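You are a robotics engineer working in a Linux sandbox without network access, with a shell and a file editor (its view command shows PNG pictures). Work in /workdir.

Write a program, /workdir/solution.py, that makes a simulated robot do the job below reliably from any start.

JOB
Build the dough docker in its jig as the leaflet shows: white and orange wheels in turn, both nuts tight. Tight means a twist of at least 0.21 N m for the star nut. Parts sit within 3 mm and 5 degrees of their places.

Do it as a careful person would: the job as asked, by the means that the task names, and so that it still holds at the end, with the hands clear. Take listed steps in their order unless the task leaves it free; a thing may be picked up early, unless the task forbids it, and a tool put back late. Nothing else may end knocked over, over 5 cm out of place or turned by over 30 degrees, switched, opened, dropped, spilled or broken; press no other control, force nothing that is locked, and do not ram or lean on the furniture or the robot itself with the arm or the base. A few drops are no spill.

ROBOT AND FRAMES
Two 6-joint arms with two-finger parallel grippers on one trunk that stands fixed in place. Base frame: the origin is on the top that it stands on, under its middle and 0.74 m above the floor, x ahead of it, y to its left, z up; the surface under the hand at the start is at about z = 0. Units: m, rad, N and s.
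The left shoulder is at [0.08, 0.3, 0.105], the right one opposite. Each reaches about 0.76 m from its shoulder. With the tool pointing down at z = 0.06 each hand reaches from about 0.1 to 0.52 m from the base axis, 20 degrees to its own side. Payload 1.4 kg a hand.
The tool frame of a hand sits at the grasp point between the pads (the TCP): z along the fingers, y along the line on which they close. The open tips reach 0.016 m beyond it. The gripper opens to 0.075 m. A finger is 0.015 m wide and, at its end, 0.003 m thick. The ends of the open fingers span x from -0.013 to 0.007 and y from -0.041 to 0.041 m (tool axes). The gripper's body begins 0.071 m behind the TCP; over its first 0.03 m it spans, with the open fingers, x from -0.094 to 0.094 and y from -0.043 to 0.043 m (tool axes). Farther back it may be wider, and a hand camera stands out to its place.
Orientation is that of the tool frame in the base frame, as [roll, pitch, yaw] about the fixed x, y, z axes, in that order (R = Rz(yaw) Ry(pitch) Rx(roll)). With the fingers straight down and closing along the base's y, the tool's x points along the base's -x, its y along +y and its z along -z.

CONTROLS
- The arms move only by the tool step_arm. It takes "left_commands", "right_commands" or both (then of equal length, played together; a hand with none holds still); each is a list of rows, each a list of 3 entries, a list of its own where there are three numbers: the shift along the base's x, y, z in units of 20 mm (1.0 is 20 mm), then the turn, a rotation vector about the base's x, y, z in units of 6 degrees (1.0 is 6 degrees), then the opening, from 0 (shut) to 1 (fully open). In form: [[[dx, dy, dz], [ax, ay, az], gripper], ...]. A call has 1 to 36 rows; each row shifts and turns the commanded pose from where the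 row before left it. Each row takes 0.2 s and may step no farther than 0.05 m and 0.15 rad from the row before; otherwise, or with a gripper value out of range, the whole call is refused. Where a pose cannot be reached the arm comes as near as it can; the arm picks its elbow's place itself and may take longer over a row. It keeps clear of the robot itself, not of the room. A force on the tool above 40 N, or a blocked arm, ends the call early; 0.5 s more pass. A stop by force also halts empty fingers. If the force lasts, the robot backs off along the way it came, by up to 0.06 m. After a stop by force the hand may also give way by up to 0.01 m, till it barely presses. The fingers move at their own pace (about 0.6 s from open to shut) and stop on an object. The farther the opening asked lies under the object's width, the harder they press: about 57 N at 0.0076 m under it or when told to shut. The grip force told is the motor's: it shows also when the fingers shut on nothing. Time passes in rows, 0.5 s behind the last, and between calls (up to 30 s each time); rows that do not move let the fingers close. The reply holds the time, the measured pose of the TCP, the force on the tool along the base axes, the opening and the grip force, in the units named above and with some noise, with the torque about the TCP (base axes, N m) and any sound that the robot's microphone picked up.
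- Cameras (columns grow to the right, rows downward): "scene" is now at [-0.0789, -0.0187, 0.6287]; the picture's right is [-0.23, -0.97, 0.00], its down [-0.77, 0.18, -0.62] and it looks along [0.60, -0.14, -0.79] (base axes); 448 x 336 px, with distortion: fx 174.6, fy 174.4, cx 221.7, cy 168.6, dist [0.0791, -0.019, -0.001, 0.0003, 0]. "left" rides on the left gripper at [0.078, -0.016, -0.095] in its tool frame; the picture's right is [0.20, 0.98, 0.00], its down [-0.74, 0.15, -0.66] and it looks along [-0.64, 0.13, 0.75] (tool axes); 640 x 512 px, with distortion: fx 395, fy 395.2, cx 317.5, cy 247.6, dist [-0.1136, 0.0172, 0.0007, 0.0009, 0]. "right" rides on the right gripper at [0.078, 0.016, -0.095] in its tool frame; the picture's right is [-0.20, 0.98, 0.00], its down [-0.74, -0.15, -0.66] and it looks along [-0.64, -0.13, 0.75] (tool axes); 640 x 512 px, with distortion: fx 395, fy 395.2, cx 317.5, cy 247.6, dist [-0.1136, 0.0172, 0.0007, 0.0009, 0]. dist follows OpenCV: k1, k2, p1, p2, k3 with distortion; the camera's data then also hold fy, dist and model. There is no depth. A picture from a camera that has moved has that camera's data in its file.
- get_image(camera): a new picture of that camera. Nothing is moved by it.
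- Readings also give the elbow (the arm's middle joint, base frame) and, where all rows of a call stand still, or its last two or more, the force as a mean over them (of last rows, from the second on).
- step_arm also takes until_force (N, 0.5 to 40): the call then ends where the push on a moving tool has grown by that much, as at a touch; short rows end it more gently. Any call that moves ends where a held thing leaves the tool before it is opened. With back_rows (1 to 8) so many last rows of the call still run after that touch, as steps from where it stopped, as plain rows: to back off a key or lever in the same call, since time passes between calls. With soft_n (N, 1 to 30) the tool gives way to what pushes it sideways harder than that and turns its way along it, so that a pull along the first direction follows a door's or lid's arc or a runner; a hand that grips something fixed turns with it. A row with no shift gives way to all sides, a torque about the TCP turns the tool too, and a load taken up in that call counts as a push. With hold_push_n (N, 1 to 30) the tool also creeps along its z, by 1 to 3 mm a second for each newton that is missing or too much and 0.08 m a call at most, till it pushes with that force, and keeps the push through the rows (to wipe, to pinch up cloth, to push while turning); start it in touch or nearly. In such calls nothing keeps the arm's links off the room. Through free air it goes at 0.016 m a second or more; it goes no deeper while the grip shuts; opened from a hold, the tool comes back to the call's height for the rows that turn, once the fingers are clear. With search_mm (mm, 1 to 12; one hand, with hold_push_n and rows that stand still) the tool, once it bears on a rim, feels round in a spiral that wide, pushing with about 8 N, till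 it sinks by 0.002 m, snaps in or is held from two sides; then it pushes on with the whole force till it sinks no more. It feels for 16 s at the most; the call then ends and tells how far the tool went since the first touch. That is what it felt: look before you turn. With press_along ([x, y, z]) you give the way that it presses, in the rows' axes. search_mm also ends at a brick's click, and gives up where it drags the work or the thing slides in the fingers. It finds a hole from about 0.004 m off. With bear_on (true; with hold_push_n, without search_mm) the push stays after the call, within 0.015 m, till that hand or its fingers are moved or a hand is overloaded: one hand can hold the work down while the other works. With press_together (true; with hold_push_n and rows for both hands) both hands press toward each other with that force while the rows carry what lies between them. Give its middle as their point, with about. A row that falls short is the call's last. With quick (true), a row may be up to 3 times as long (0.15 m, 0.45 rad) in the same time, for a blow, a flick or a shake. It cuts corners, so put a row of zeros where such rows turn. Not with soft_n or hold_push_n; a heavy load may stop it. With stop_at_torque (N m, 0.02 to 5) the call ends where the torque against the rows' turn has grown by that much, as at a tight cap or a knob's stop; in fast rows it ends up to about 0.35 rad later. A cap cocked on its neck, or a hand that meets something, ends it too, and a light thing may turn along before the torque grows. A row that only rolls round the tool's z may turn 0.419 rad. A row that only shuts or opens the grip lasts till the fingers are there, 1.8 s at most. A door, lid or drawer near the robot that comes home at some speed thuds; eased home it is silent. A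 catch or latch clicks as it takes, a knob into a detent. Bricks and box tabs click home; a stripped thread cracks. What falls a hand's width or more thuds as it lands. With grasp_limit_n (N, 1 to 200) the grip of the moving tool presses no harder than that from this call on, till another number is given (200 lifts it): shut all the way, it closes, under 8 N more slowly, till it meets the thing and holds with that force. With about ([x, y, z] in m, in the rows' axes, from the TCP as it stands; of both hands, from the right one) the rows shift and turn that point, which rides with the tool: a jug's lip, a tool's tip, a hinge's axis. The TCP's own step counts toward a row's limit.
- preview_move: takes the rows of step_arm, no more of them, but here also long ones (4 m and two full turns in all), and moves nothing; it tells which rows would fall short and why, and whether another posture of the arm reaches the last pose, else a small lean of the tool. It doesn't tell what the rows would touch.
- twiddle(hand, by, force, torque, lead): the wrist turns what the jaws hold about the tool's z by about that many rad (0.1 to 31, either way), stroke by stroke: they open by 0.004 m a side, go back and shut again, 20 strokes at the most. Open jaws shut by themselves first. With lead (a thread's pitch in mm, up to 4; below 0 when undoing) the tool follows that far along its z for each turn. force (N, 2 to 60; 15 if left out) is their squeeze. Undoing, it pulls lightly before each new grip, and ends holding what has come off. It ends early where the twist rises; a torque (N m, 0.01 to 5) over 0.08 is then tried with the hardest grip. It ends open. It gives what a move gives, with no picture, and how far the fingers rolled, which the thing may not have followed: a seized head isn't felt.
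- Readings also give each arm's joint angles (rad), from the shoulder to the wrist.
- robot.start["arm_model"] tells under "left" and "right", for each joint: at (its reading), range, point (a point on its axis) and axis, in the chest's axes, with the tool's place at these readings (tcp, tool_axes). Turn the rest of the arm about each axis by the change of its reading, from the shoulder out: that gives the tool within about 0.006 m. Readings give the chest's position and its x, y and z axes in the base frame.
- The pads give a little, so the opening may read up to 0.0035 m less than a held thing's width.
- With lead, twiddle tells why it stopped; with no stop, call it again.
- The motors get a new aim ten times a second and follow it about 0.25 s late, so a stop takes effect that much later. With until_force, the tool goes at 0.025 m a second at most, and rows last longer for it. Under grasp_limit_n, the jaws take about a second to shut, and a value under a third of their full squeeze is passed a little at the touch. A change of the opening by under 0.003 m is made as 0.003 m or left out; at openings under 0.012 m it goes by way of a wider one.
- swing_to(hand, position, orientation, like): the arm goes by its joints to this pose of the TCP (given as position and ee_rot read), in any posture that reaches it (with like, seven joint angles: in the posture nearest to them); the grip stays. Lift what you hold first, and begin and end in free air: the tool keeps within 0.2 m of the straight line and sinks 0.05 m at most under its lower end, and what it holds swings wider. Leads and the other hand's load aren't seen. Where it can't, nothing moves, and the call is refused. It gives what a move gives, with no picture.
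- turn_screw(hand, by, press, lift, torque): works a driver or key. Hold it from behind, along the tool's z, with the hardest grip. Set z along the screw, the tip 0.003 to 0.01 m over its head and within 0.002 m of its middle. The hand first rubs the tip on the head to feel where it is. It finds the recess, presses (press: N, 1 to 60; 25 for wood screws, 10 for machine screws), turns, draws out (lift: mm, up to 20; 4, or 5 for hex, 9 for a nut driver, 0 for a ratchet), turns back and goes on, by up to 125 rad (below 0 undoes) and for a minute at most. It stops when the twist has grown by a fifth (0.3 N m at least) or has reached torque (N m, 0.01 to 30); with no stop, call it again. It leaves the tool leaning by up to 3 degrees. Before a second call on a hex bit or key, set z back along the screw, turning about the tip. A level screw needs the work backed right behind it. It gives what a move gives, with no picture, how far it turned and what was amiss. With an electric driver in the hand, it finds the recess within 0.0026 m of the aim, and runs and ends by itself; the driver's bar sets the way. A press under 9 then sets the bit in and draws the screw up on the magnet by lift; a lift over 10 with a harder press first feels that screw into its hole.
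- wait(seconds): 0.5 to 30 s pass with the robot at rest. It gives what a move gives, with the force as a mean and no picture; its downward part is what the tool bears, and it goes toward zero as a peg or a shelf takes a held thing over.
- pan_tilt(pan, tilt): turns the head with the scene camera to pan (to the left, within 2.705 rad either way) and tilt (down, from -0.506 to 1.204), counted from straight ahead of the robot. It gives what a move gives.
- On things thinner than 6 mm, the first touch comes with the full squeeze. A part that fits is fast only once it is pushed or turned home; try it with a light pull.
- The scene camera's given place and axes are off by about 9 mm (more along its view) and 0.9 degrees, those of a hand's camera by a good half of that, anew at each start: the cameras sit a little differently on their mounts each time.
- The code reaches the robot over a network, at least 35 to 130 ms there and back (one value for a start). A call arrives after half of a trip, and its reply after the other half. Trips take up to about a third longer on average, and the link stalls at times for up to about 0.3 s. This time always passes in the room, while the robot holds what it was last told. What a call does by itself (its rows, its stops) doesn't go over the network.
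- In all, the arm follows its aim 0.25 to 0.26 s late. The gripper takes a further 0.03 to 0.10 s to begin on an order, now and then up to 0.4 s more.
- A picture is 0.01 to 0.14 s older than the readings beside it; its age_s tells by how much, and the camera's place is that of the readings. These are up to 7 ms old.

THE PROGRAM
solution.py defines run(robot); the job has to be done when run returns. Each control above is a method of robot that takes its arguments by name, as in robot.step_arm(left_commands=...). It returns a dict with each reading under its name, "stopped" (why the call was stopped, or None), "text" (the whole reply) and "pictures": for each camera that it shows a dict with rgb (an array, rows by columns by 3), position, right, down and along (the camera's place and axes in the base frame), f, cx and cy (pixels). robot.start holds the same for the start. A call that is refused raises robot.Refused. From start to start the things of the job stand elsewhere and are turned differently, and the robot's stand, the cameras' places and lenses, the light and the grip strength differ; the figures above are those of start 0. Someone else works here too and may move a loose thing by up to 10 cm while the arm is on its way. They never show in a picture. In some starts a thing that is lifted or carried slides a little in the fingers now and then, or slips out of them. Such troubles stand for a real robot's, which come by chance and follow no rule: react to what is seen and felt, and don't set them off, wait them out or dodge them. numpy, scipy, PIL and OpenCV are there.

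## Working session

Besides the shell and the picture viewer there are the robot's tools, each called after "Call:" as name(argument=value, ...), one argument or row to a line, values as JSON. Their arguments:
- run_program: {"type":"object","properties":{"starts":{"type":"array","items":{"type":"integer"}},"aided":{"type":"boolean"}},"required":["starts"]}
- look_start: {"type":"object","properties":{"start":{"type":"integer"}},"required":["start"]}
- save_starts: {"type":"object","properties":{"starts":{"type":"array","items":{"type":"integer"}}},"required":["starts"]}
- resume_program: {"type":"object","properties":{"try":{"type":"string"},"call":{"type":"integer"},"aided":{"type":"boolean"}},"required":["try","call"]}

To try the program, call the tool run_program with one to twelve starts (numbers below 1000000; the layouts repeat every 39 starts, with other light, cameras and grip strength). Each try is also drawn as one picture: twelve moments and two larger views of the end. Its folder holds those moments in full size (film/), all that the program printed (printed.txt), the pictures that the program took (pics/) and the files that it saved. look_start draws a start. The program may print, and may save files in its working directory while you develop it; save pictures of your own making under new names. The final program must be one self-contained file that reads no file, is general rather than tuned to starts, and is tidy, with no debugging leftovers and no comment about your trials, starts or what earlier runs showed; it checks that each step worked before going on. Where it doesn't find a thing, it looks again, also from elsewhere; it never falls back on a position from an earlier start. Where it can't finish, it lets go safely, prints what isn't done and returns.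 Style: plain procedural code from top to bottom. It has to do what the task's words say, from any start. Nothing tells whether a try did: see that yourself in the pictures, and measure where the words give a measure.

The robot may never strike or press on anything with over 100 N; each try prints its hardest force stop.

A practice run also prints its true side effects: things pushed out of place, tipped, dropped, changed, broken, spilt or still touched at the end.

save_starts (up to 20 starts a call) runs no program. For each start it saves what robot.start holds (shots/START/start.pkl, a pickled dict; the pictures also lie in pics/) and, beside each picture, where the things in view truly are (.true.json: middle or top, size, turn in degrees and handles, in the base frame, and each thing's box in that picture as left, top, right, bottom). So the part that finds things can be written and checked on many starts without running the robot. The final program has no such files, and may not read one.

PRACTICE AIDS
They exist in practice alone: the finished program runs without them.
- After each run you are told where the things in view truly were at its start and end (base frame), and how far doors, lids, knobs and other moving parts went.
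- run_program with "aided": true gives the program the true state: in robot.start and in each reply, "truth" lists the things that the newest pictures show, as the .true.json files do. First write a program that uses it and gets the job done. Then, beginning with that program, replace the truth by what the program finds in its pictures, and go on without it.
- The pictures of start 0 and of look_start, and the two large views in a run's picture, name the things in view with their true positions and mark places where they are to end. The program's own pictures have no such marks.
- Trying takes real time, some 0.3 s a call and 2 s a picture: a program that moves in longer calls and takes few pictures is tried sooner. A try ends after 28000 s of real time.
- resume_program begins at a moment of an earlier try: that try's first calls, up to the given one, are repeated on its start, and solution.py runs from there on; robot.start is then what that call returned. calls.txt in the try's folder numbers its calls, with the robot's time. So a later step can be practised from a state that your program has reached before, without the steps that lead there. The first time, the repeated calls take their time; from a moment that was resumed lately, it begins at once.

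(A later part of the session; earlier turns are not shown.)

```bash
cd /workdir; cat src/f_plan.py src/g_survey.py
```

```text
# ---------------------------------------------------------------- keeping clear of things

LOW_THINGS = 0.055  # whatever else lies about near the parts is lower than this
MIRROR = {"left": np.ones(6), "right": np.array([-1, 1, 1, 1, -1, -1])}
PARKED = {hand: MIRROR[hand] * [0.6, -0.5, 0.1, 1.3, 0, 0] for hand in HANDS}
OTHER = {"left": "right", "right": "left"}
# Points on the robot: on the wrist's motors in the frame of the fourth link, all others in the tool frame.
MOTOR_SKIN = thinned(shape(lathe((31, 38), (31, 94), sides=12),
                           lathe((33, -38), (33, 38), sides=12)[:, [0, 2, 1]] - 74 * X)["skin"], 0.014)
WRIST_SKIN = thinned(shape(box((-94, 10), (-50, 50), (-100, -59)), lathe((30, -190), (30, -100), sides=12) - 44 * X)["skin"],
                     0.011)
CAMERA_SKIN = thinned(shape(box((72, 104), (0, 32), (-122, -88)),
                            np.vstack([box([-15], (-4, 4), (-132, -124)), box([80], (12, 20), (-112, -104))]))["skin"], 0.011)
FINGER_SKIN = np.vstack([thinned(FINGERS[1]["skin"], 0.009), FINGERS[1]["skin"][FINGERS[1]["skin"][:, 2] > 0]])


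def aimed(point, azimuth, tilt, pad=(0, 0, 0)):
    """Tool poses that bring a point of the pads to a point, pointing down and by `tilt` toward the azimuth."""
    return pose(point, turn(Z, azimuth) @ turn(Y, np.pi - tilt)) @ pose(-np.asarray(pad, float))


def raised(t, height):
    return pose(np.multiply.outer(height, Z)) @ t


def heading(t):
    return np.arctan2(t[..., 1, 0], t[..., 0, 0])


def placed_things(but=()):
    """Shapes and poses of the jig and of all known things that no hand holds."""
    skipped = list(but) + [arm["held"] for arm in ARM.values()]
    things = [(SHAPES[thing["kind"]], thing["pose"]) for thing in WORLD["things"]
              if not any(thing is other for other in skipped)]
    return things + [(SHAPES["jig"], WORLD["jig"])] * (WORLD["jig"] is not None and "jig" not in skipped)


def room_at(points, obstacles, far=0.04):
    """Distance of points to the nearest obstacle, up to `far`."""
    flat = points.reshape(-1, 3)
    room = np.full(len(flat), far)
    low, high = flat.min(0), flat.max(0)
    for model, where in obstacles:
        middle = apply(where, model["middle"])
        if np.linalg.norm(middle - np.clip(middle, low, high)) < np.linalg.norm(model["half"]) + far:
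            local = apply(inverse(where), flat)
            outside = np.linalg.norm(np.maximum(np.abs(local - model["middle"]) - model["half"], 0), axis=1)
            near = np.flatnonzero(outside < room)
            room[near] = np.minimum(room[near], np.maximum(distance_to(model, local[near]), outside[near] - 1e-9))
    return room.reshape(points.shape[:-1])


def rod_distance(points, a, b):
    a, along = a[..., None, :], (b - a)[..., None, :]
    share = np.clip(((points - a) * along).sum(-1) / (along * along).sum(-1), 0, 1)
    return np.linalg.norm(points - a - share[..., None] * along, axis=-1)


def cell_of(points):
    """Row and column in the maps of the table, which have cells of a centimetre."""
    return np.clip((points[..., 1] * 100 + 100).astype(int), 0, 199), np.clip((points[..., 0] * 100).astype(int), 0, 79)


def room_from_robot(hand, q, own):
    """How far points of the tool frame stay from the robot itself, as it reckons it, while the other arm is parked."""
    tools, places, _ = chain(hand, q - ERRORS[hand][0], as_read=True)
    other_tool, other, _ = chain(OTHER[hand], PARKED[OTHER[hand]], as_read=True)
    rods = [(base + [-0.01, -0.06, 0.04], base + [-0.01, 0.06, 0.04], 0.058) for base in BASE.values()]
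    rods += [(places[:, 1], places[:, 2], 0.046), (0 * Z, [-0.06, 0, 0.65], 0.06), (other[0], other[2], 0.07),
             (other[2], other[3], 0.08), (other[3], other_tool[:3, 3], 0.13)]
    points = apply(tools, own)
    return np.min([rod_distance(points, a, b).min(1) - radius for a, b, radius in rods], axis=0)


def clearance(hand, q, width, but=(), load=None, floor=None):
    """The room to spare at each row of joint angles, for the hand and for a load given by points in the tool frame.

    Fingers and load stay above `floor`. Without one they may go low, but rather not where the table is not bare.
    """
    tools, places, _ = chain(hand, q)
    wrists = pose(places[:, 4], tools[:, :3, :3] @ TOOL_AT_ZERO.T @ turn(X, -q[:, 5]) @ turn(Z, -q[:, 4]))
    bulk = np.vstack([WRIST_SKIN, CAMERA_SKIN * [1, -1 if hand == "left" else 1, 1]])
    slim = np.vstack([(FINGER_SKIN + width / 2 * Y) * [1, side, 1] for side in (-1, 1)] + [load] * (load is not None))
    points = np.concatenate([apply(tools, slim), apply(tools, bulk), apply(wrists, MOTOR_SKIN)], axis=1)
    cells, heights, n = cell_of(points), points[..., 2], len(slim)
    from_table = heights - np.where(WORLD["bare"][cells], 0.008, LOW_THINGS)
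    from_table[:, :n] = (heights[:, :n] - floor if floor is not None
                         else np.where(WORLD["bare"][cells][:, :n], 1, np.maximum(from_table[:, :n], 0.002)))
    before_leaflets = WORLD["wall"][cells[0]] + 0.25 * heights - points[..., 0] - 0.005
    doubt = np.r_[np.clip(0.1 * (0.005 - slim[:, 2]), 0, 0.004), [0.004] * len(bulk), [0.007] * len(MOTOR_SKIN)]
    from_things = room_at(points, placed_things(but)) - doubt
    return np.minimum(np.min([from_table, before_leaflets, from_things], axis=(0, 2)),
                      room_from_robot(hand, q, np.vstack([slim, bulk])[::2]))


def load_of(hand):
    """Points on the thing that a hand holds, in the tool frame."""
    thing = ARM[hand]["held"]
    return None if thing is None else apply(thing["in hand"], thinned(SHAPES[thing["kind"]]["skin"], 0.006))


def route(hand, start, goal, margin=0.015):
    """Stops in joint space that lead from one posture to another, over the things; None if there are none."""
    def room(q):
        return clearance(hand, q, ARM[hand]["width"], load=load_of(hand), floor=LOW_THINGS - margin)

    def is_free(a, b):
        key = tuple(np.r_[a, b])
        if key not in known:
            q = np.linspace(a, b, int(np.abs(b - a).max() / 0.04) + 2)
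            gaps = [np.linalg.norm(forward(hand, q)[:, :3, 3] - forward(hand, end)[:3, 3], axis=1) for end in (start, goal)]
            needed = np.minimum(np.min([end_room - 0.002 + 0.15 * gap for end_room, gap in zip(ends, gaps)], axis=0), margin)
            known[key] = (room(q) > needed).all()
        return known[key]

    known, ends, lifts = {}, room(np.array([start, goal])), (0, 0.12, 0.25, 0.45, 0.7, 1.0)
    for first, last, unfold in sorted(((a, b, c) for a in lifts for b in lifts for c in (0, 0.4, 0.8)), key=sum):
        up, down = start - first * np.eye(6)[1], goal - last * np.eye(6)[1]
        stops = np.maximum([start, up] + [(up + down) / 2 - unfold * np.eye(6)[2]] * (unfold > 0) + [down, goal], LOW + 0.03)
        if is_free(*stops[:2]) and is_free(*stops[-2:]) and all(map(is_free, stops[1:-2], stops[2:-1])):
            return stops
    return None


def follow_route(robot, hand, goal):
    stops = route(hand, joints(hand), goal) if joint_margin(hand, goal) > 0 else None
    if stops is None:
        return False
    legs = [joint_line(hand, a, b) for a, b in zip(stops, stops[1:]) if np.abs(b - a).max() > 1e-6]
    return not legs or follow(robot, hand, np.vstack(legs + [goal]))


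def park(robot, hand):
    return np.abs(joints(hand) - PARKED[hand]).max() < 0.1 or follow_route(robot, hand, PARKED[hand])


def travel(robot, hand, goal):
    """Takes the arm through free air to these joint angles, once the other one is out of the way."""
    return park(robot, OTHER[hand]) and follow_route(robot, hand, goal)


# ---------------------------------------------------------------- finding the jig and the parts

SWEEP = ([(q1, -0.2, 0, 1.42, 0.45, 1.57) for q1 in (0.9, 0.45, 0, -0.45, -0.9, -1.35)] + [(-1.35, -0.2, 0, 1.42, 0.85, 1.57)]
         + [(q1, 0.25, -0.55, 1.42, -0.45, -1.57) for q1 in (-0.6, -0.15, 0.3, 0.75, 1.2)]
         + [(q1, -0.5, 0.15, 1.41, 0, -1.85) for q1 in (1.05, 0.35, -0.35, -0.97)])
IN_RACK = [{"kind": "bolt", "colour": None, "slot": pose([x, 0, 0.008])} for x in (-0.06, -0.015)] + [
    {"kind": "handle", "colour": "blue", "slot": pose([0.04, 0, 0.024])}]


def look(robot, hand):
    view = make_view(hand, robot.get_image(camera=hand)["pictures"][hand])
    ARM[hand]["motors"] = view["motors"]
    return view


def in_the_way(view, but=()):
    """All that may hide something in a view."""
    held = ARM[view["hand"]]["held"]
    riding = gripper(view["width"])
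    if held is not None and not any(held is thing for thing in but):
        riding.append((SHAPES[held["kind"]], held["in hand"]))
    return [(model, view["tool"] @ place) for model, place in riding] + placed_things(but)


def table_around(view, fit):
    """The share of bare table in a ring round a thing."""
    model = SHAPES[fit["kind"]]
    ring = lathe((1, 0), sides=40) * (1.15 * model["half"] + 0.006) + model["middle"] * [1, 1, 0]
    ring = ring[unhidden(view, model, fit["pose"], ring, in_the_way(view))]
    u, v = to_pixels(view, apply(fit["pose"], ring)).round().astype(int).T
    return (colour_map(view, "table") + colour_map(view, "wood"))[v, u].sum() / (len(ring) + 1)


def things_in(view, spread, kinds=KINDS):
    """Fits of the things that stand on the table in a view, apart from those known already and those far from the jig."""
    return [fit for kind, colour in kinds for fit in detect(view, kind, colour, spread, in_the_way(view))
            if table_around(view, fit) > 0.5
            and (WORLD["jig"] is None or np.linalg.norm(fit["pose"][:3, 3] - WORLD["jig"][:3, 3]) < 0.6)]


def agreed(fits, within=0.035):
    """The best fit of each thing that was seen, the best attested first."""
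    groups = []
    for fit in sorted(fits, key=lambda fit: -fit["score"] * fit["count"] ** 0.25):
        near = [group for group in groups if np.linalg.norm(group[0]["pose"][:2, 3] - fit["pose"][:2, 3]) < within]
        near[0].append(fit) if near else groups.append([fit])
    return [group[0] for group in sorted(groups, key=lambda group: -sum(fit["score"] - 0.45 for fit in group))]


def sweep(robot, hand, shift=0.0):
    """Pictures of the table on one side, from high above."""
    views = []
    for q in SWEEP:
        follow(robot, hand, joint_line(hand, joints(hand), MIRROR[hand] * (q + shift * np.eye(6)[0])))
        views.append(look(robot, hand))
    return views


def calibrate_on_table(views):
    """A first calibration: the parts lie level on the table, and the jig is the same in all views."""
    for stage, spread in enumerate((standing(0.02, 0.05), standing(0.006, 0.02))):
        for view in views:
            place_view(view)
            view["sightings"].clear()
            for fit in things_in(view, spread):
                add_sighting(view, fit)
        if stage:
            jigs = [(view, fit) for view in views
                    for fit in detect(view, "jig", "brown", spread, in_the_way(view, ["jig"]))]
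            if jigs and WORLD["jig"] is None:
                WORLD["jig"] = levelled(agreed([fit for _, fit in jigs])[0]["pose"])
            for view, fit in jigs:
                if np.linalg.norm(fit["pose"][:2, 3] - WORLD["jig"][:2, 3]) < 0.04:
                    add_sighting(view, fit)
        calibrate(2, 1e4)
        calibrate(4)


def area_between(places, grow):
    """A map of the table that marks the area between some places, grown by so many centimetres."""
    area = np.zeros((200, 80), np.uint8)
    cv2.fillConvexPoly(area, cv2.convexHull(np.transpose(cell_of(np.array(places))[::-1]).astype(np.int32)), 1)
    return cv2.distanceTransform(1 - area, cv2.DIST_L2, 3) <= grow


def map_table(views):
    """Maps where the table is bare but for the job's things, and at which x it ends at a leaflet.

    Colour cannot tell wooden things or the floor from the table, so only the area between the job's things is trusted.
    """
    x, y = np.meshgrid(np.arange(80) / 100 + 0.005, np.arange(200) / 100 - 0.995)
    cells = np.c_[x.ravel(), y.ravel(), 0 * x.ravel()]
    bare = room_at(cells, placed_things()) < 0.025
    for view in views:
        pixels = to_pixels(view, cells)
        seen = in_picture(pixels)
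        u, v = pixels[seen].round().astype(int).T
        bare[seen] |= cv2.medianBlur(colour_map(view, "table"), 5)[v, u] > 0
    bare = cv2.erode(cv2.medianBlur(bare.reshape(x.shape).astype(np.uint8), 3), np.ones((3, 3)))
    _, patches, stats, _ = cv2.connectedComponentsWithStats(bare, connectivity=4)
    bare = (bare > 0) & (stats[patches, 4] > 150)
    WORLD["wall"] = np.clip((x * bare).max(1) + 0.005, 0.44, 0.72)
    WORLD["places"] = WORLD["places"] + [where[:3, 3] for _, where in placed_things()]
    WORLD["bare"] = bare & area_between(WORLD["places"] + [BASE[hand] for hand in WORLD["hands"]], 5)


def loose(kind, colour):
    return [thing for thing in WORLD["things"] if (thing["kind"], thing["colour"]) == (kind, colour) and "seat" not in thing]


def seated(kind):
    return [thing for thing in WORLD["things"] if thing["kind"] == kind and "seat" in thing]


def list_things(views):
    """Lists the loose things anew, from pictures of the table. True if no part is missing."""
    things = WORLD["things"]
    things[:] = [thing for thing in things if "seat" in thing]
    spread = standing(0.003, 0.01)
    racks = agreed([fit for view in views for fit in things_in(view, spread, [("rack", "wood")])])
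    for rack in racks[:1]:
        where = levelled(rack["pose"])
        things.append({"kind": "rack", "colour": "wood", "pose": where})
        things += [dict(slot, pose=where @ slot["slot"]) for slot in IN_RACK]
    found = agreed([fit for view in views for fit in things_in(view, spread)])
    found.sort(key=lambda fit: sum(np.linalg.norm(fit["pose"][:3, 3] - place) < 0.02 for place in WORLD["missed"]))
    for (kind, colour), count in zip(KINDS, (3, 2, 2, 2)):
        count -= sum(thing["colour"] == colour for thing in seated(kind))
        things += [{"kind": kind, "colour": colour, "pose": levelled(fit["pose"])}
                   for fit in found if fit["colour"] == colour][:count]
    return len(things) == 13


def postures_seeing(hand, points, nearest, farthest, margin, count=20000):
    """Postures with room to spare from which the hand's camera sees all these points beside the fingers."""
    random, middle = np.random.default_rng(0), points.mean(0)
    azimuth, tilt, roll = random.uniform([-np.pi, 0, -0.6], [np.pi, 1.1, 0.6], (count, 3)).T
    cameras = pose(middle, turn(Z, azimuth) @ turn(X, np.pi + tilt) @ turn(Z, roll))
    rays = np.c_[random.uniform([-0.45, -0.45], [0.45, -0.05], (count, 2)), np.ones(count)]
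    rays *= (random.uniform(nearest, farthest, count) / np.linalg.norm(rays, axis=1))[:, None]
    cameras = cameras @ pose(-rays)
    q = backward(hand, cameras @ inverse(mount(hand)))
    local = apply(inverse(cameras), points)
    slopes = local[..., :2] / local[..., 2:]
    q = q[(joint_margin(hand, q) > 0.1) & ((slopes > [-0.8, -0.6]) & (slopes < [0.8, 0.15])).all((1, 2))][:250]
    return q[clearance(hand, q, 0.075, load=load_of(hand), floor=LOW_THINGS) > margin] if len(q) else q


def sight_jig(view, radius=0.006):
    fit = fit_near(view, "jig", "brown", WORLD["jig"], radius, [0], standing(0.3 * radius, radius), in_the_way(view, ["jig"]))
    if fit:
        add_sighting(view, fit)
        calibrate(2)
    return fit


def calibrate_on_jig(robot, hand):
    """Looks at the jig from postures as unlike as can be, from afar at first."""
    corners = apply(WORLD["jig"], box((-0.085, 0.085), (-0.036, 0.036), [0.018]))
    taken = [joints(hand)]
    for count, nearest, farthest, margin, radius in ((3, 0.23, 0.36, 0.03, 0.025), (7, 0.16, 0.3, 0.02, 0.012)):
        options = postures_seeing(hand, corners, nearest, farthest, margin)
        for _ in range(count * (len(options) > 0)):
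            taken.append(options[np.linalg.norm((options[:, None] - taken) * [1, 1, 1, 1, 1, 0.5], axis=2).min(1).argmax()])
            if travel(robot, hand, taken[-1]):
                sight_jig(look(robot, hand), radius)


def look_around(robot, shift):
    """Finds all loose things anew. While one is missing, it looks from other places too. True if none is missing."""
    views = []
    for shift in (shift, shift + 0.22):
        for hand in WORLD["hands"]:
            if all([park(robot, other) for other in WORLD["hands"]]):
                set_grip(robot, hand, 0)
                views += sweep(robot, hand, shift)
        if list_things(views):
            break
    if views:
        map_table(views)
    return len(WORLD["things"]) == 13


def survey(robot):
    """Calibrates the arms that can reach the jig and finds the things."""
    take_readings(robot.start)
    for hand in HANDS:
        reset_command(robot, hand)
        follow(robot, hand, joint_line(hand, joints(hand), joints(hand) - [0, 0.5, 0, 0, 0, 0]))
        set_grip(robot, hand, 0)
        follow(robot, hand, joint_line(hand, joints(hand), PARKED[hand]))
    views = []
    for hand in HANDS:
        if WORLD["jig"] is not None and np.linalg.norm(WORLD["jig"][:3, 3] - BASE[hand]) > 0.6:
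            continue
        own = sweep(robot, hand)
        views += own
        WORLD["things"].clear()
        calibrate_on_table(own)
        WORLD["hands"].append(hand)
        list_things(views)
        map_table(views)
        if WORLD["jig"] is not None:
            set_grip(robot, hand, 0.075)
            calibrate_on_jig(robot, hand)
        park(robot, hand)
    for view in views:
        place_view(view)
    complete = list_things(views)
    WORLD["places"].clear()
    map_table(views)
    if not complete:
        look_around(robot, -0.08)
```

```bash
cd /workdir; cat src/h_grip.py src/i_take.py
```

```text
# ---------------------------------------------------------------- choosing how to hold a part

TIP = np.array([0.0003, 0, 0.0155])  # the middle of the fingertips' ends, which are 11 mm wide
JIG_TOP, BOLT_TOP = 0.018, 0.16
# width: between the pads; turns: how many turned poses look alike; azimuths, tilts: of the hand, in degrees;
# spots: x and z on the part of the fingertips' lowest corner. The first tilts and spots are liked best.
GRIPS = {
    "bolt": dict(width=0.008, turns=4, azimuths=range(0, 360, 15), tilts=(16, 10, 20), spots=[(0, 0.086)]),
    "side arm": dict(width=0.0237, turns=2, azimuths=(0, 180), tilts=(24, 18, 30, 12, 36),
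                     spots=[(0, 0.001), (-0.025, 0.001), (0.025, 0.001)]),
    "wheel": dict(width=0.03, turns=10, azimuths=range(0, 360, 36), tilts=(22, 28, 16, 34), spots=[(0, 0.0135)]),
    "handle": dict(width=0.0176, turns=1, azimuths=range(0, 360, 15), tilts=(35, 30, 40, 45, 50),
                   spots=[(0, 0.08), (0, 0.07), (0, 0.09)]),
    "nut": dict(width=0.03, turns=6, azimuths=range(30, 360, 60), tilts=(22, 16, 28, 34), spots=[(0, 0.004)]),
}
# What goes where, in the leaflet's order: kind, colour, x and z in the jig's frame.
STEPS = ([("bolt", None, x, 0.01) for x in POCKETS[::-1]] + [("side arm", "blue", np.mean(POCKETS), 0.018)]
         + [("wheel", ("white", "orange")[i % 2], POCKETS[0], 0.026 + 0.022 * i) for i in range(5)]
         + [("handle", "blue", POCKETS[1], 0.026), ("side arm", "blue", np.mean(POCKETS), 0.138)]
         + [("nut", "black", x, 0.146) for x in POCKETS[::-1]])


def seat_of(step):
    return WORLD["jig"] @ pose([step[2], 0, step[3]])


def spun(t, angle):
    """A pose turned about its own z."""
    return t @ pose(rotation=turn(Z, angle))


def azimuth_of(tool):
    """The level direction, square to the closing of the jaws, that leads away from the hand's camera."""
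    return np.arctan2(-tool[..., 0, 1], tool[..., 1, 1])


def holds_of(azimuths, tilts, spots, skews=(0,), **_):
    """Tool poses in the frame of a part that they hold, azimuth by azimuth, and how little each is liked."""
    a, t, s, k = np.indices((len(azimuths), len(tilts), len(spots), len(skews))).reshape(4, -1)
    tilt, skew, (x, z) = np.take(tilts, t) * DEG, np.take(skews, k) * DEG, np.take(spots, s, axis=0).T
    pad = 0.003 * np.clip(tilt / (15 * DEG), -1, 1)
    point = np.c_[x, 0 * x, z + (0.0055 - np.abs(pad)) * np.abs(np.sin(tilt))]
    holds = spun(np.eye(4), np.take(azimuths, a) * DEG) @ aimed(point, skew, tilt, TIP + np.outer(pad, X))
    return holds, 0.2 * t + 0.5 * (s > 0) + np.abs(skew) / (10 * DEG)


def opening(kind, hold=np.eye(4)):
    """How wide the jaws open to take a part."""
    return GRIPS[kind]["width"] + 0.012 + 0.045 * abs(hold[0, 1]) * (kind == "side arm")


def hover_height(thing, tool):
    """How far over its grip the hand waits before it takes a thing, and lifts the thing afterwards."""
    top = max(apply(thing["pose"], SHAPES[thing["kind"]]["skin"])[:, 2].max(), 0.022)
    return top + 0.016 - apply(tool, TIP)[..., 2]


def entry_height(kind, seat):
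    """How far over its seat a part is about to meet its pocket or its bolts."""
    return (JIG_TOP if kind == "bolt" else BOLT_TOP) - seat[2, 3]


def columns(hand, tools, heights, width, but):
    """Joint margins and room to spare for tool poses (rows) that are raised by several heights (columns)."""
    q = backward(hand, raised(tools[:, None], heights))
    margin = joint_margin(hand, q)
    room = np.full(margin.shape, -1.0)
    able = margin.min(1) > 0.04
    if able.any():
        room[able] = clearance(hand, q[able].reshape(-1, 6), width, but).reshape(able.sum(), -1)
    return margin, room


def strain(margin, room):
    """A cost that grows as the joints near their stops and as the room runs out."""
    cost = (0.12 / np.maximum(margin, 0.01)) ** 2 + (0.008 / np.maximum(room + 0.002, 1e-4)) ** 2
    return np.where((margin > 0.04) & (room > 0), cost, np.inf)


def picking_cost(hand, thing, tools):
    heights = np.outer(hover_height(thing, tools), [0, 0.5, 1])
    margin, room = columns(hand, tools, heights, opening(thing["kind"]), [thing])
    return strain(margin.min(1), room.min(1))


def placing_cost(hand, thing, seat, tools):
    """The cost of tool poses that seat a part, and how far above its seat each has to let go of it."""
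    kind = thing["kind"]
    top = entry_height(kind, seat) + 0.012
    heights = np.linspace(0, top, int(top / 0.005) + 2)
    margin, room = columns(hand, tools, heights[None], opening(kind), [thing])
    room = np.minimum.accumulate(room[:, ::-1], axis=1)[:, ::-1]
    may_drop = heights < (0.085 if kind in ("wheel", "side arm") else 0.001)
    cost = np.where(may_drop, strain(margin.min(1)[:, None], room) + (heights / 0.04) ** 2, np.inf)
    return cost.min(1), heights[cost.argmin(1)]


def choose_grip(thing, seat, attempt=0):
    """The cost, the hand and its pose on a part with which the part is best taken and seated.

    Later attempts come to other choices among the good ones.
    """
    grip, options = GRIPS[thing["kind"]], [(np.inf, None, None)]
    holds, dislike = holds_of(**grip)
    dislike = dislike + 2 * attempt * np.random.default_rng(attempt).random(len(holds))
    for hand in WORLD["hands"]:
        cost = picking_cost(hand, thing, thing["pose"] @ holds) + dislike
        if np.isfinite(cost).any():
            cost += np.tile(placing_cost(hand, thing, seat, seat @ holds)[0].reshape(grip["turns"], -1).min(0), grip["turns"])
            options.append((cost.min(), hand, holds[cost.argmin()]))
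    return min(options, key=lambda option: option[0])


def choose_turn(hand, seat):
    """The seat turned as suits the way the part is held, and the height at which to let go; None if nothing suits."""
    thing = ARM[hand]["held"]
    turns = GRIPS[thing["kind"]]["turns"]
    seats = spun(seat, np.arange(turns) * 2 * np.pi / turns)
    cost, drop = placing_cost(hand, thing, seat, seats @ inverse(thing["in hand"]))
    return (seats[cost.argmin()], drop[cost.argmin()]) if np.isfinite(cost.min()) else None


def choose_any_grip(thing):
    """Like choose_grip, for a flat part that is only to be moved on the table."""
    grip = dict(GRIPS[thing["kind"]], tilts=(10, 0, 20, -8, 28, -16, 35, -24, 42, -30, -35))
    if thing["kind"] == "side arm":
        grip.update(skews=(0, -15, 15, -30, 30, -45, 45))
    else:
        grip.update(skews=(0, -9, 9, -18, 18, -27, 27), spots=[(x, grip["spots"][0][1]) for x in (0, -0.005, 0.005)])
    holds, dislike = holds_of(**grip)
    costs = [picking_cost(hand, thing, thing["pose"] @ holds) + dislike for hand in WORLD["hands"]]
    which, best = np.unravel_index(np.argmin(costs), np.shape(costs))
    return costs[which][best], WORLD["hands"][which], holds[best]


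def cost_beside_stack(thing):
    """The cost of taking a part when the docker stands in the jig."""
    things = WORLD["things"]
    WORLD["things"] = things + [{"kind": step[0], "pose": seat_of(step)} for step in STEPS[:-1]]
    holds, dislike = holds_of(**GRIPS[thing["kind"]])
    cost = min((picking_cost(hand, thing, thing["pose"] @ holds) + dislike).min() for hand in WORLD["hands"])
    WORLD["things"] = things
    return cost


def choose_spot(hand, thing, hold):
    """A free spot on the table where a part held like this can be put down and then be taken well."""
    x, y = np.meshgrid(np.arange(0.1, 0.44, 0.02), np.arange(-0.6, 0.7, 0.02))
    spots = np.c_[x.ravel(), y.ravel(), 0 * x.ravel()]
    gaps = room_at(spots, placed_things([thing]), 0.1)
    safe = cv2.erode(WORLD["bare"].astype(np.uint8), np.ones((9, 9))) * area_between(WORLD["places"], 0)
    free = (gaps > 0.05) & (safe[cell_of(spots)] > 0)
    ahead, place = spots - BASE[hand], thing["pose"]
    cost = np.abs(np.linalg.norm(ahead, axis=1) - 0.27) - 2 * gaps + 0.2 * np.linalg.norm(spots - place[:3, 3], axis=1)
    best = (np.inf, None)
    for i in np.flatnonzero(free)[cost[free].argsort()][:60:3]:
        thing["pose"] = pose(spots[i], turn(Z, np.arctan2(ahead[i, 1], ahead[i, 0]) - azimuth_of(hold)))
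        total = picking_cost(hand, thing, (thing["pose"] @ hold)[None])[0]
        total += cost_beside_stack(thing) if np.isfinite(total) else 0
        best = min(best, (total, thing["pose"]), key=lambda option: option[0])
        if total < 8:
            break
    thing["pose"] = place
    return best[1]


# ---------------------------------------------------------------- taking parts

def fit_thread(view, bolt, radius):
    """A standing bolt's pose, from the bright thread at its tip."""
    model, blockers = SHAPES["thread"], in_the_way(view, [bolt])
    where = search(view, model, bolt["pose"], radius, [0], None, blockers)
    spread = np.diag([0.0004, 0.0004, 0.0007, radius / 0.15, radius / 0.15, 0.001])
    fit = None if where is None else refine(view, model, where, bolt["pose"], spread, blockers, 2.5)
    return fit if fit and fit["score"] > 0.5 else None


def locate(view, thing, radius=0.012):
    """Finds a loose thing anew, near its known place."""
    kind = thing["kind"]
    if kind == "bolt":
        fit = fit_thread(view, thing, radius)
    else:
        fit = fit_near(view, kind, thing["colour"], thing["pose"], radius, np.arange(-12, 13, 4) * DEG,
                       standing(0.0015, 0.02 if kind == "handle" else 0.008), in_the_way(view, [thing]))
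    print("located", kind, fit and (round(float(fit["score"]), 2), mm(thing["pose"], fit["pose"])))  # DEV
    if fit:
        thing["pose"] = fit["pose"]
    else:
        WORLD["missed"].append(thing["pose"][:3, 3])
    return fit is not None


def upright(thing, height):
    """A thing's pose, set level without moving the point at this height on its axis."""
    point = apply(thing["pose"], height * Z)
    return pose(point - height * Z, turn(Z, heading(thing["pose"])))


def holding(hand):
    """Whether the jaws still have their part."""
    arm = ARM[hand]
    if arm["held"] is not None and arm["width"] < 0.5 * GRIPS[arm["held"]["kind"]]["width"]:
        print("The", arm["held"]["kind"], "has slipped out of the fingers.")
        arm["held"] = None
    return arm["held"] is not None


def held_pose(hand):
    return tool_pose(hand) @ ARM[hand]["held"]["in hand"]


def carrying(hand, where):
    """The tool pose that has the held part at this pose."""
    return where @ inverse(ARM[hand]["held"]["in hand"])


def locate_in_hand(view):
    """Finds how the held part lies between the fingers, where it may have slid or swung."""
    if not holding(view["hand"]):
        return False
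    thing = ARM[view["hand"]]["held"]
    model, blockers, expected = SHAPES[thing["kind"]], in_the_way(view, [thing]), view["tool"] @ thing["in hand"]
    pads = inverse(thing["in hand"]) @ pose(TIP)
    fits = []
    for doubt, swing, sink in [(1, 0, 0)] + [(3, swing, sink) for swing in range(-18, 19, 6) for sink in (0, 0.003, 0.006)]:
        spread = effect_of_nudge(np.eye(4), pads) * [0.002 * doubt, 0.0005, 0.002 * doubt, 0.012, 0.05 * doubt, 0.012]
        start = raised(expected @ pads @ pose(rotation=turn(Y, swing * DEG)) @ inverse(pads), -sink)
        if doubt > 1:
            start = search(view, model, start, 0.008, np.arange(-8, 9, 4) * DEG, thing["colour"], blockers)
        fit = None if start is None else refine(view, model, start, expected, np.c_[spread, 0.1 * np.eye(6)[5]], blockers, 5)
        fits.append((fit["score"] + 0.04 * (doubt == 1), fit["pose"]) if fit else (0, None))
        if fits[0][0] > 0.8:
            break
    score, where = max(fits, key=lambda fit: fit[0])
    print("in hand %.2f %.2f" % (fits[0][0], score), where is not None and mm(expected, where))  # DEV
    if score > 0.4:
        thing["in hand"] = inverse(view["tool"]) @ where
    return score > 0.4


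def lift_height(thing):
    """How far a thing goes straight up or down at its place on the table or in the rack."""
    return {"bolt": 0.03, "handle": 0.06}.get(thing["kind"], 0.025)


def take(robot, hand, thing, hold):
    """Picks a thing up with the hand at this pose on it. False if it is not there or does not come along."""
    kind, arm, height = thing["kind"], ARM[hand], apply(hold, TIP)[2]
    set_grip(robot, hand, opening(kind, hold))
    goal = upright(thing, height) @ hold
    for _ in range(3):
        expected, hover = goal, hover_height(thing, goal)
        if not travel(robot, hand, backward(hand, raised(goal, hover))) or not locate(look(robot, hand), thing):
            return False
        goal = upright(thing, height) @ hold
        if np.linalg.norm(goal[:3, 3] - expected[:3, 3]) < 0.005:
            break
    there = slide(robot, hand, raised(goal, hover - 0.004), free=True) and slide(robot, hand, raised(goal, 0.002), free=True)
    if there:
        settle(robot, hand, goal, TIP, (1.2, 1.2, 0.7), 4)
        there = np.linalg.norm(apply(tool_pose(hand), TIP) - apply(goal, TIP)) < 0.004
    print("at grip", mm(goal, tool_pose(hand)))  # DEV
    if not there or abs(set_grip(robot, hand, 0) + 0.001 - GRIPS[kind]["width"]) > 0.004:
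        set_grip(robot, hand, opening(kind, hold))
        lift(robot, hand, hover)
        return False
    thing["in hand"] = inverse(tool_pose(hand)) @ thing["pose"]
    thing["in hand"][1, 3] -= apply(thing["in hand"], height * Z)[1]
    arm["held"] = thing
    lift(robot, hand, lift_height(thing))
    IN_RACK[:] = [slot for slot in IN_RACK if slot["slot"] is not thing.get("slot")]
    return locate_in_hand(look(robot, hand))


def let_go(robot, hand, where, top=0.0):
    """Opens the jaws and lifts them over the part, which is then at this pose, and over the height `top`."""
    thing = ARM[hand]["held"]
    set_grip(robot, hand, opening(thing["kind"], inverse(thing["in hand"])))
    ARM[hand]["held"], thing["pose"] = None, where
    tool = tool_pose(hand)
    lift(robot, hand, max(hover_height(thing, tool), top + 0.016 - apply(tool, TIP)[2]))


def put_down(robot, hand, where):
    """Sets the held part on the table or back in the rack."""
    thing = ARM[hand]["held"]
    if travel(robot, hand, backward(hand, carrying(hand, raised(where, lift_height(thing))))) and holding(hand):
        slide(robot, hand, carrying(hand, raised(where, -0.001)), 0.004)
        let_go(robot, hand, where)
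        if "slot" in thing:
            IN_RACK.append({key: thing[key] for key in ("kind", "colour", "slot")})
        return True
    return False


def move_aside(robot, thing):
    """Moves a flat part that lies awkwardly to a spot where it can be taken well."""
    cost, hand, hold = choose_any_grip(thing)
    spot = choose_spot(hand, thing, hold) if np.isfinite(cost) else None
    print("move aside", thing["kind"], thing["pose"][:2, 3], cost, hand, spot is not None and spot[:2, 3])  # DEV
    return spot is not None and take(robot, hand, thing, hold) and put_down(robot, hand, spot)
```

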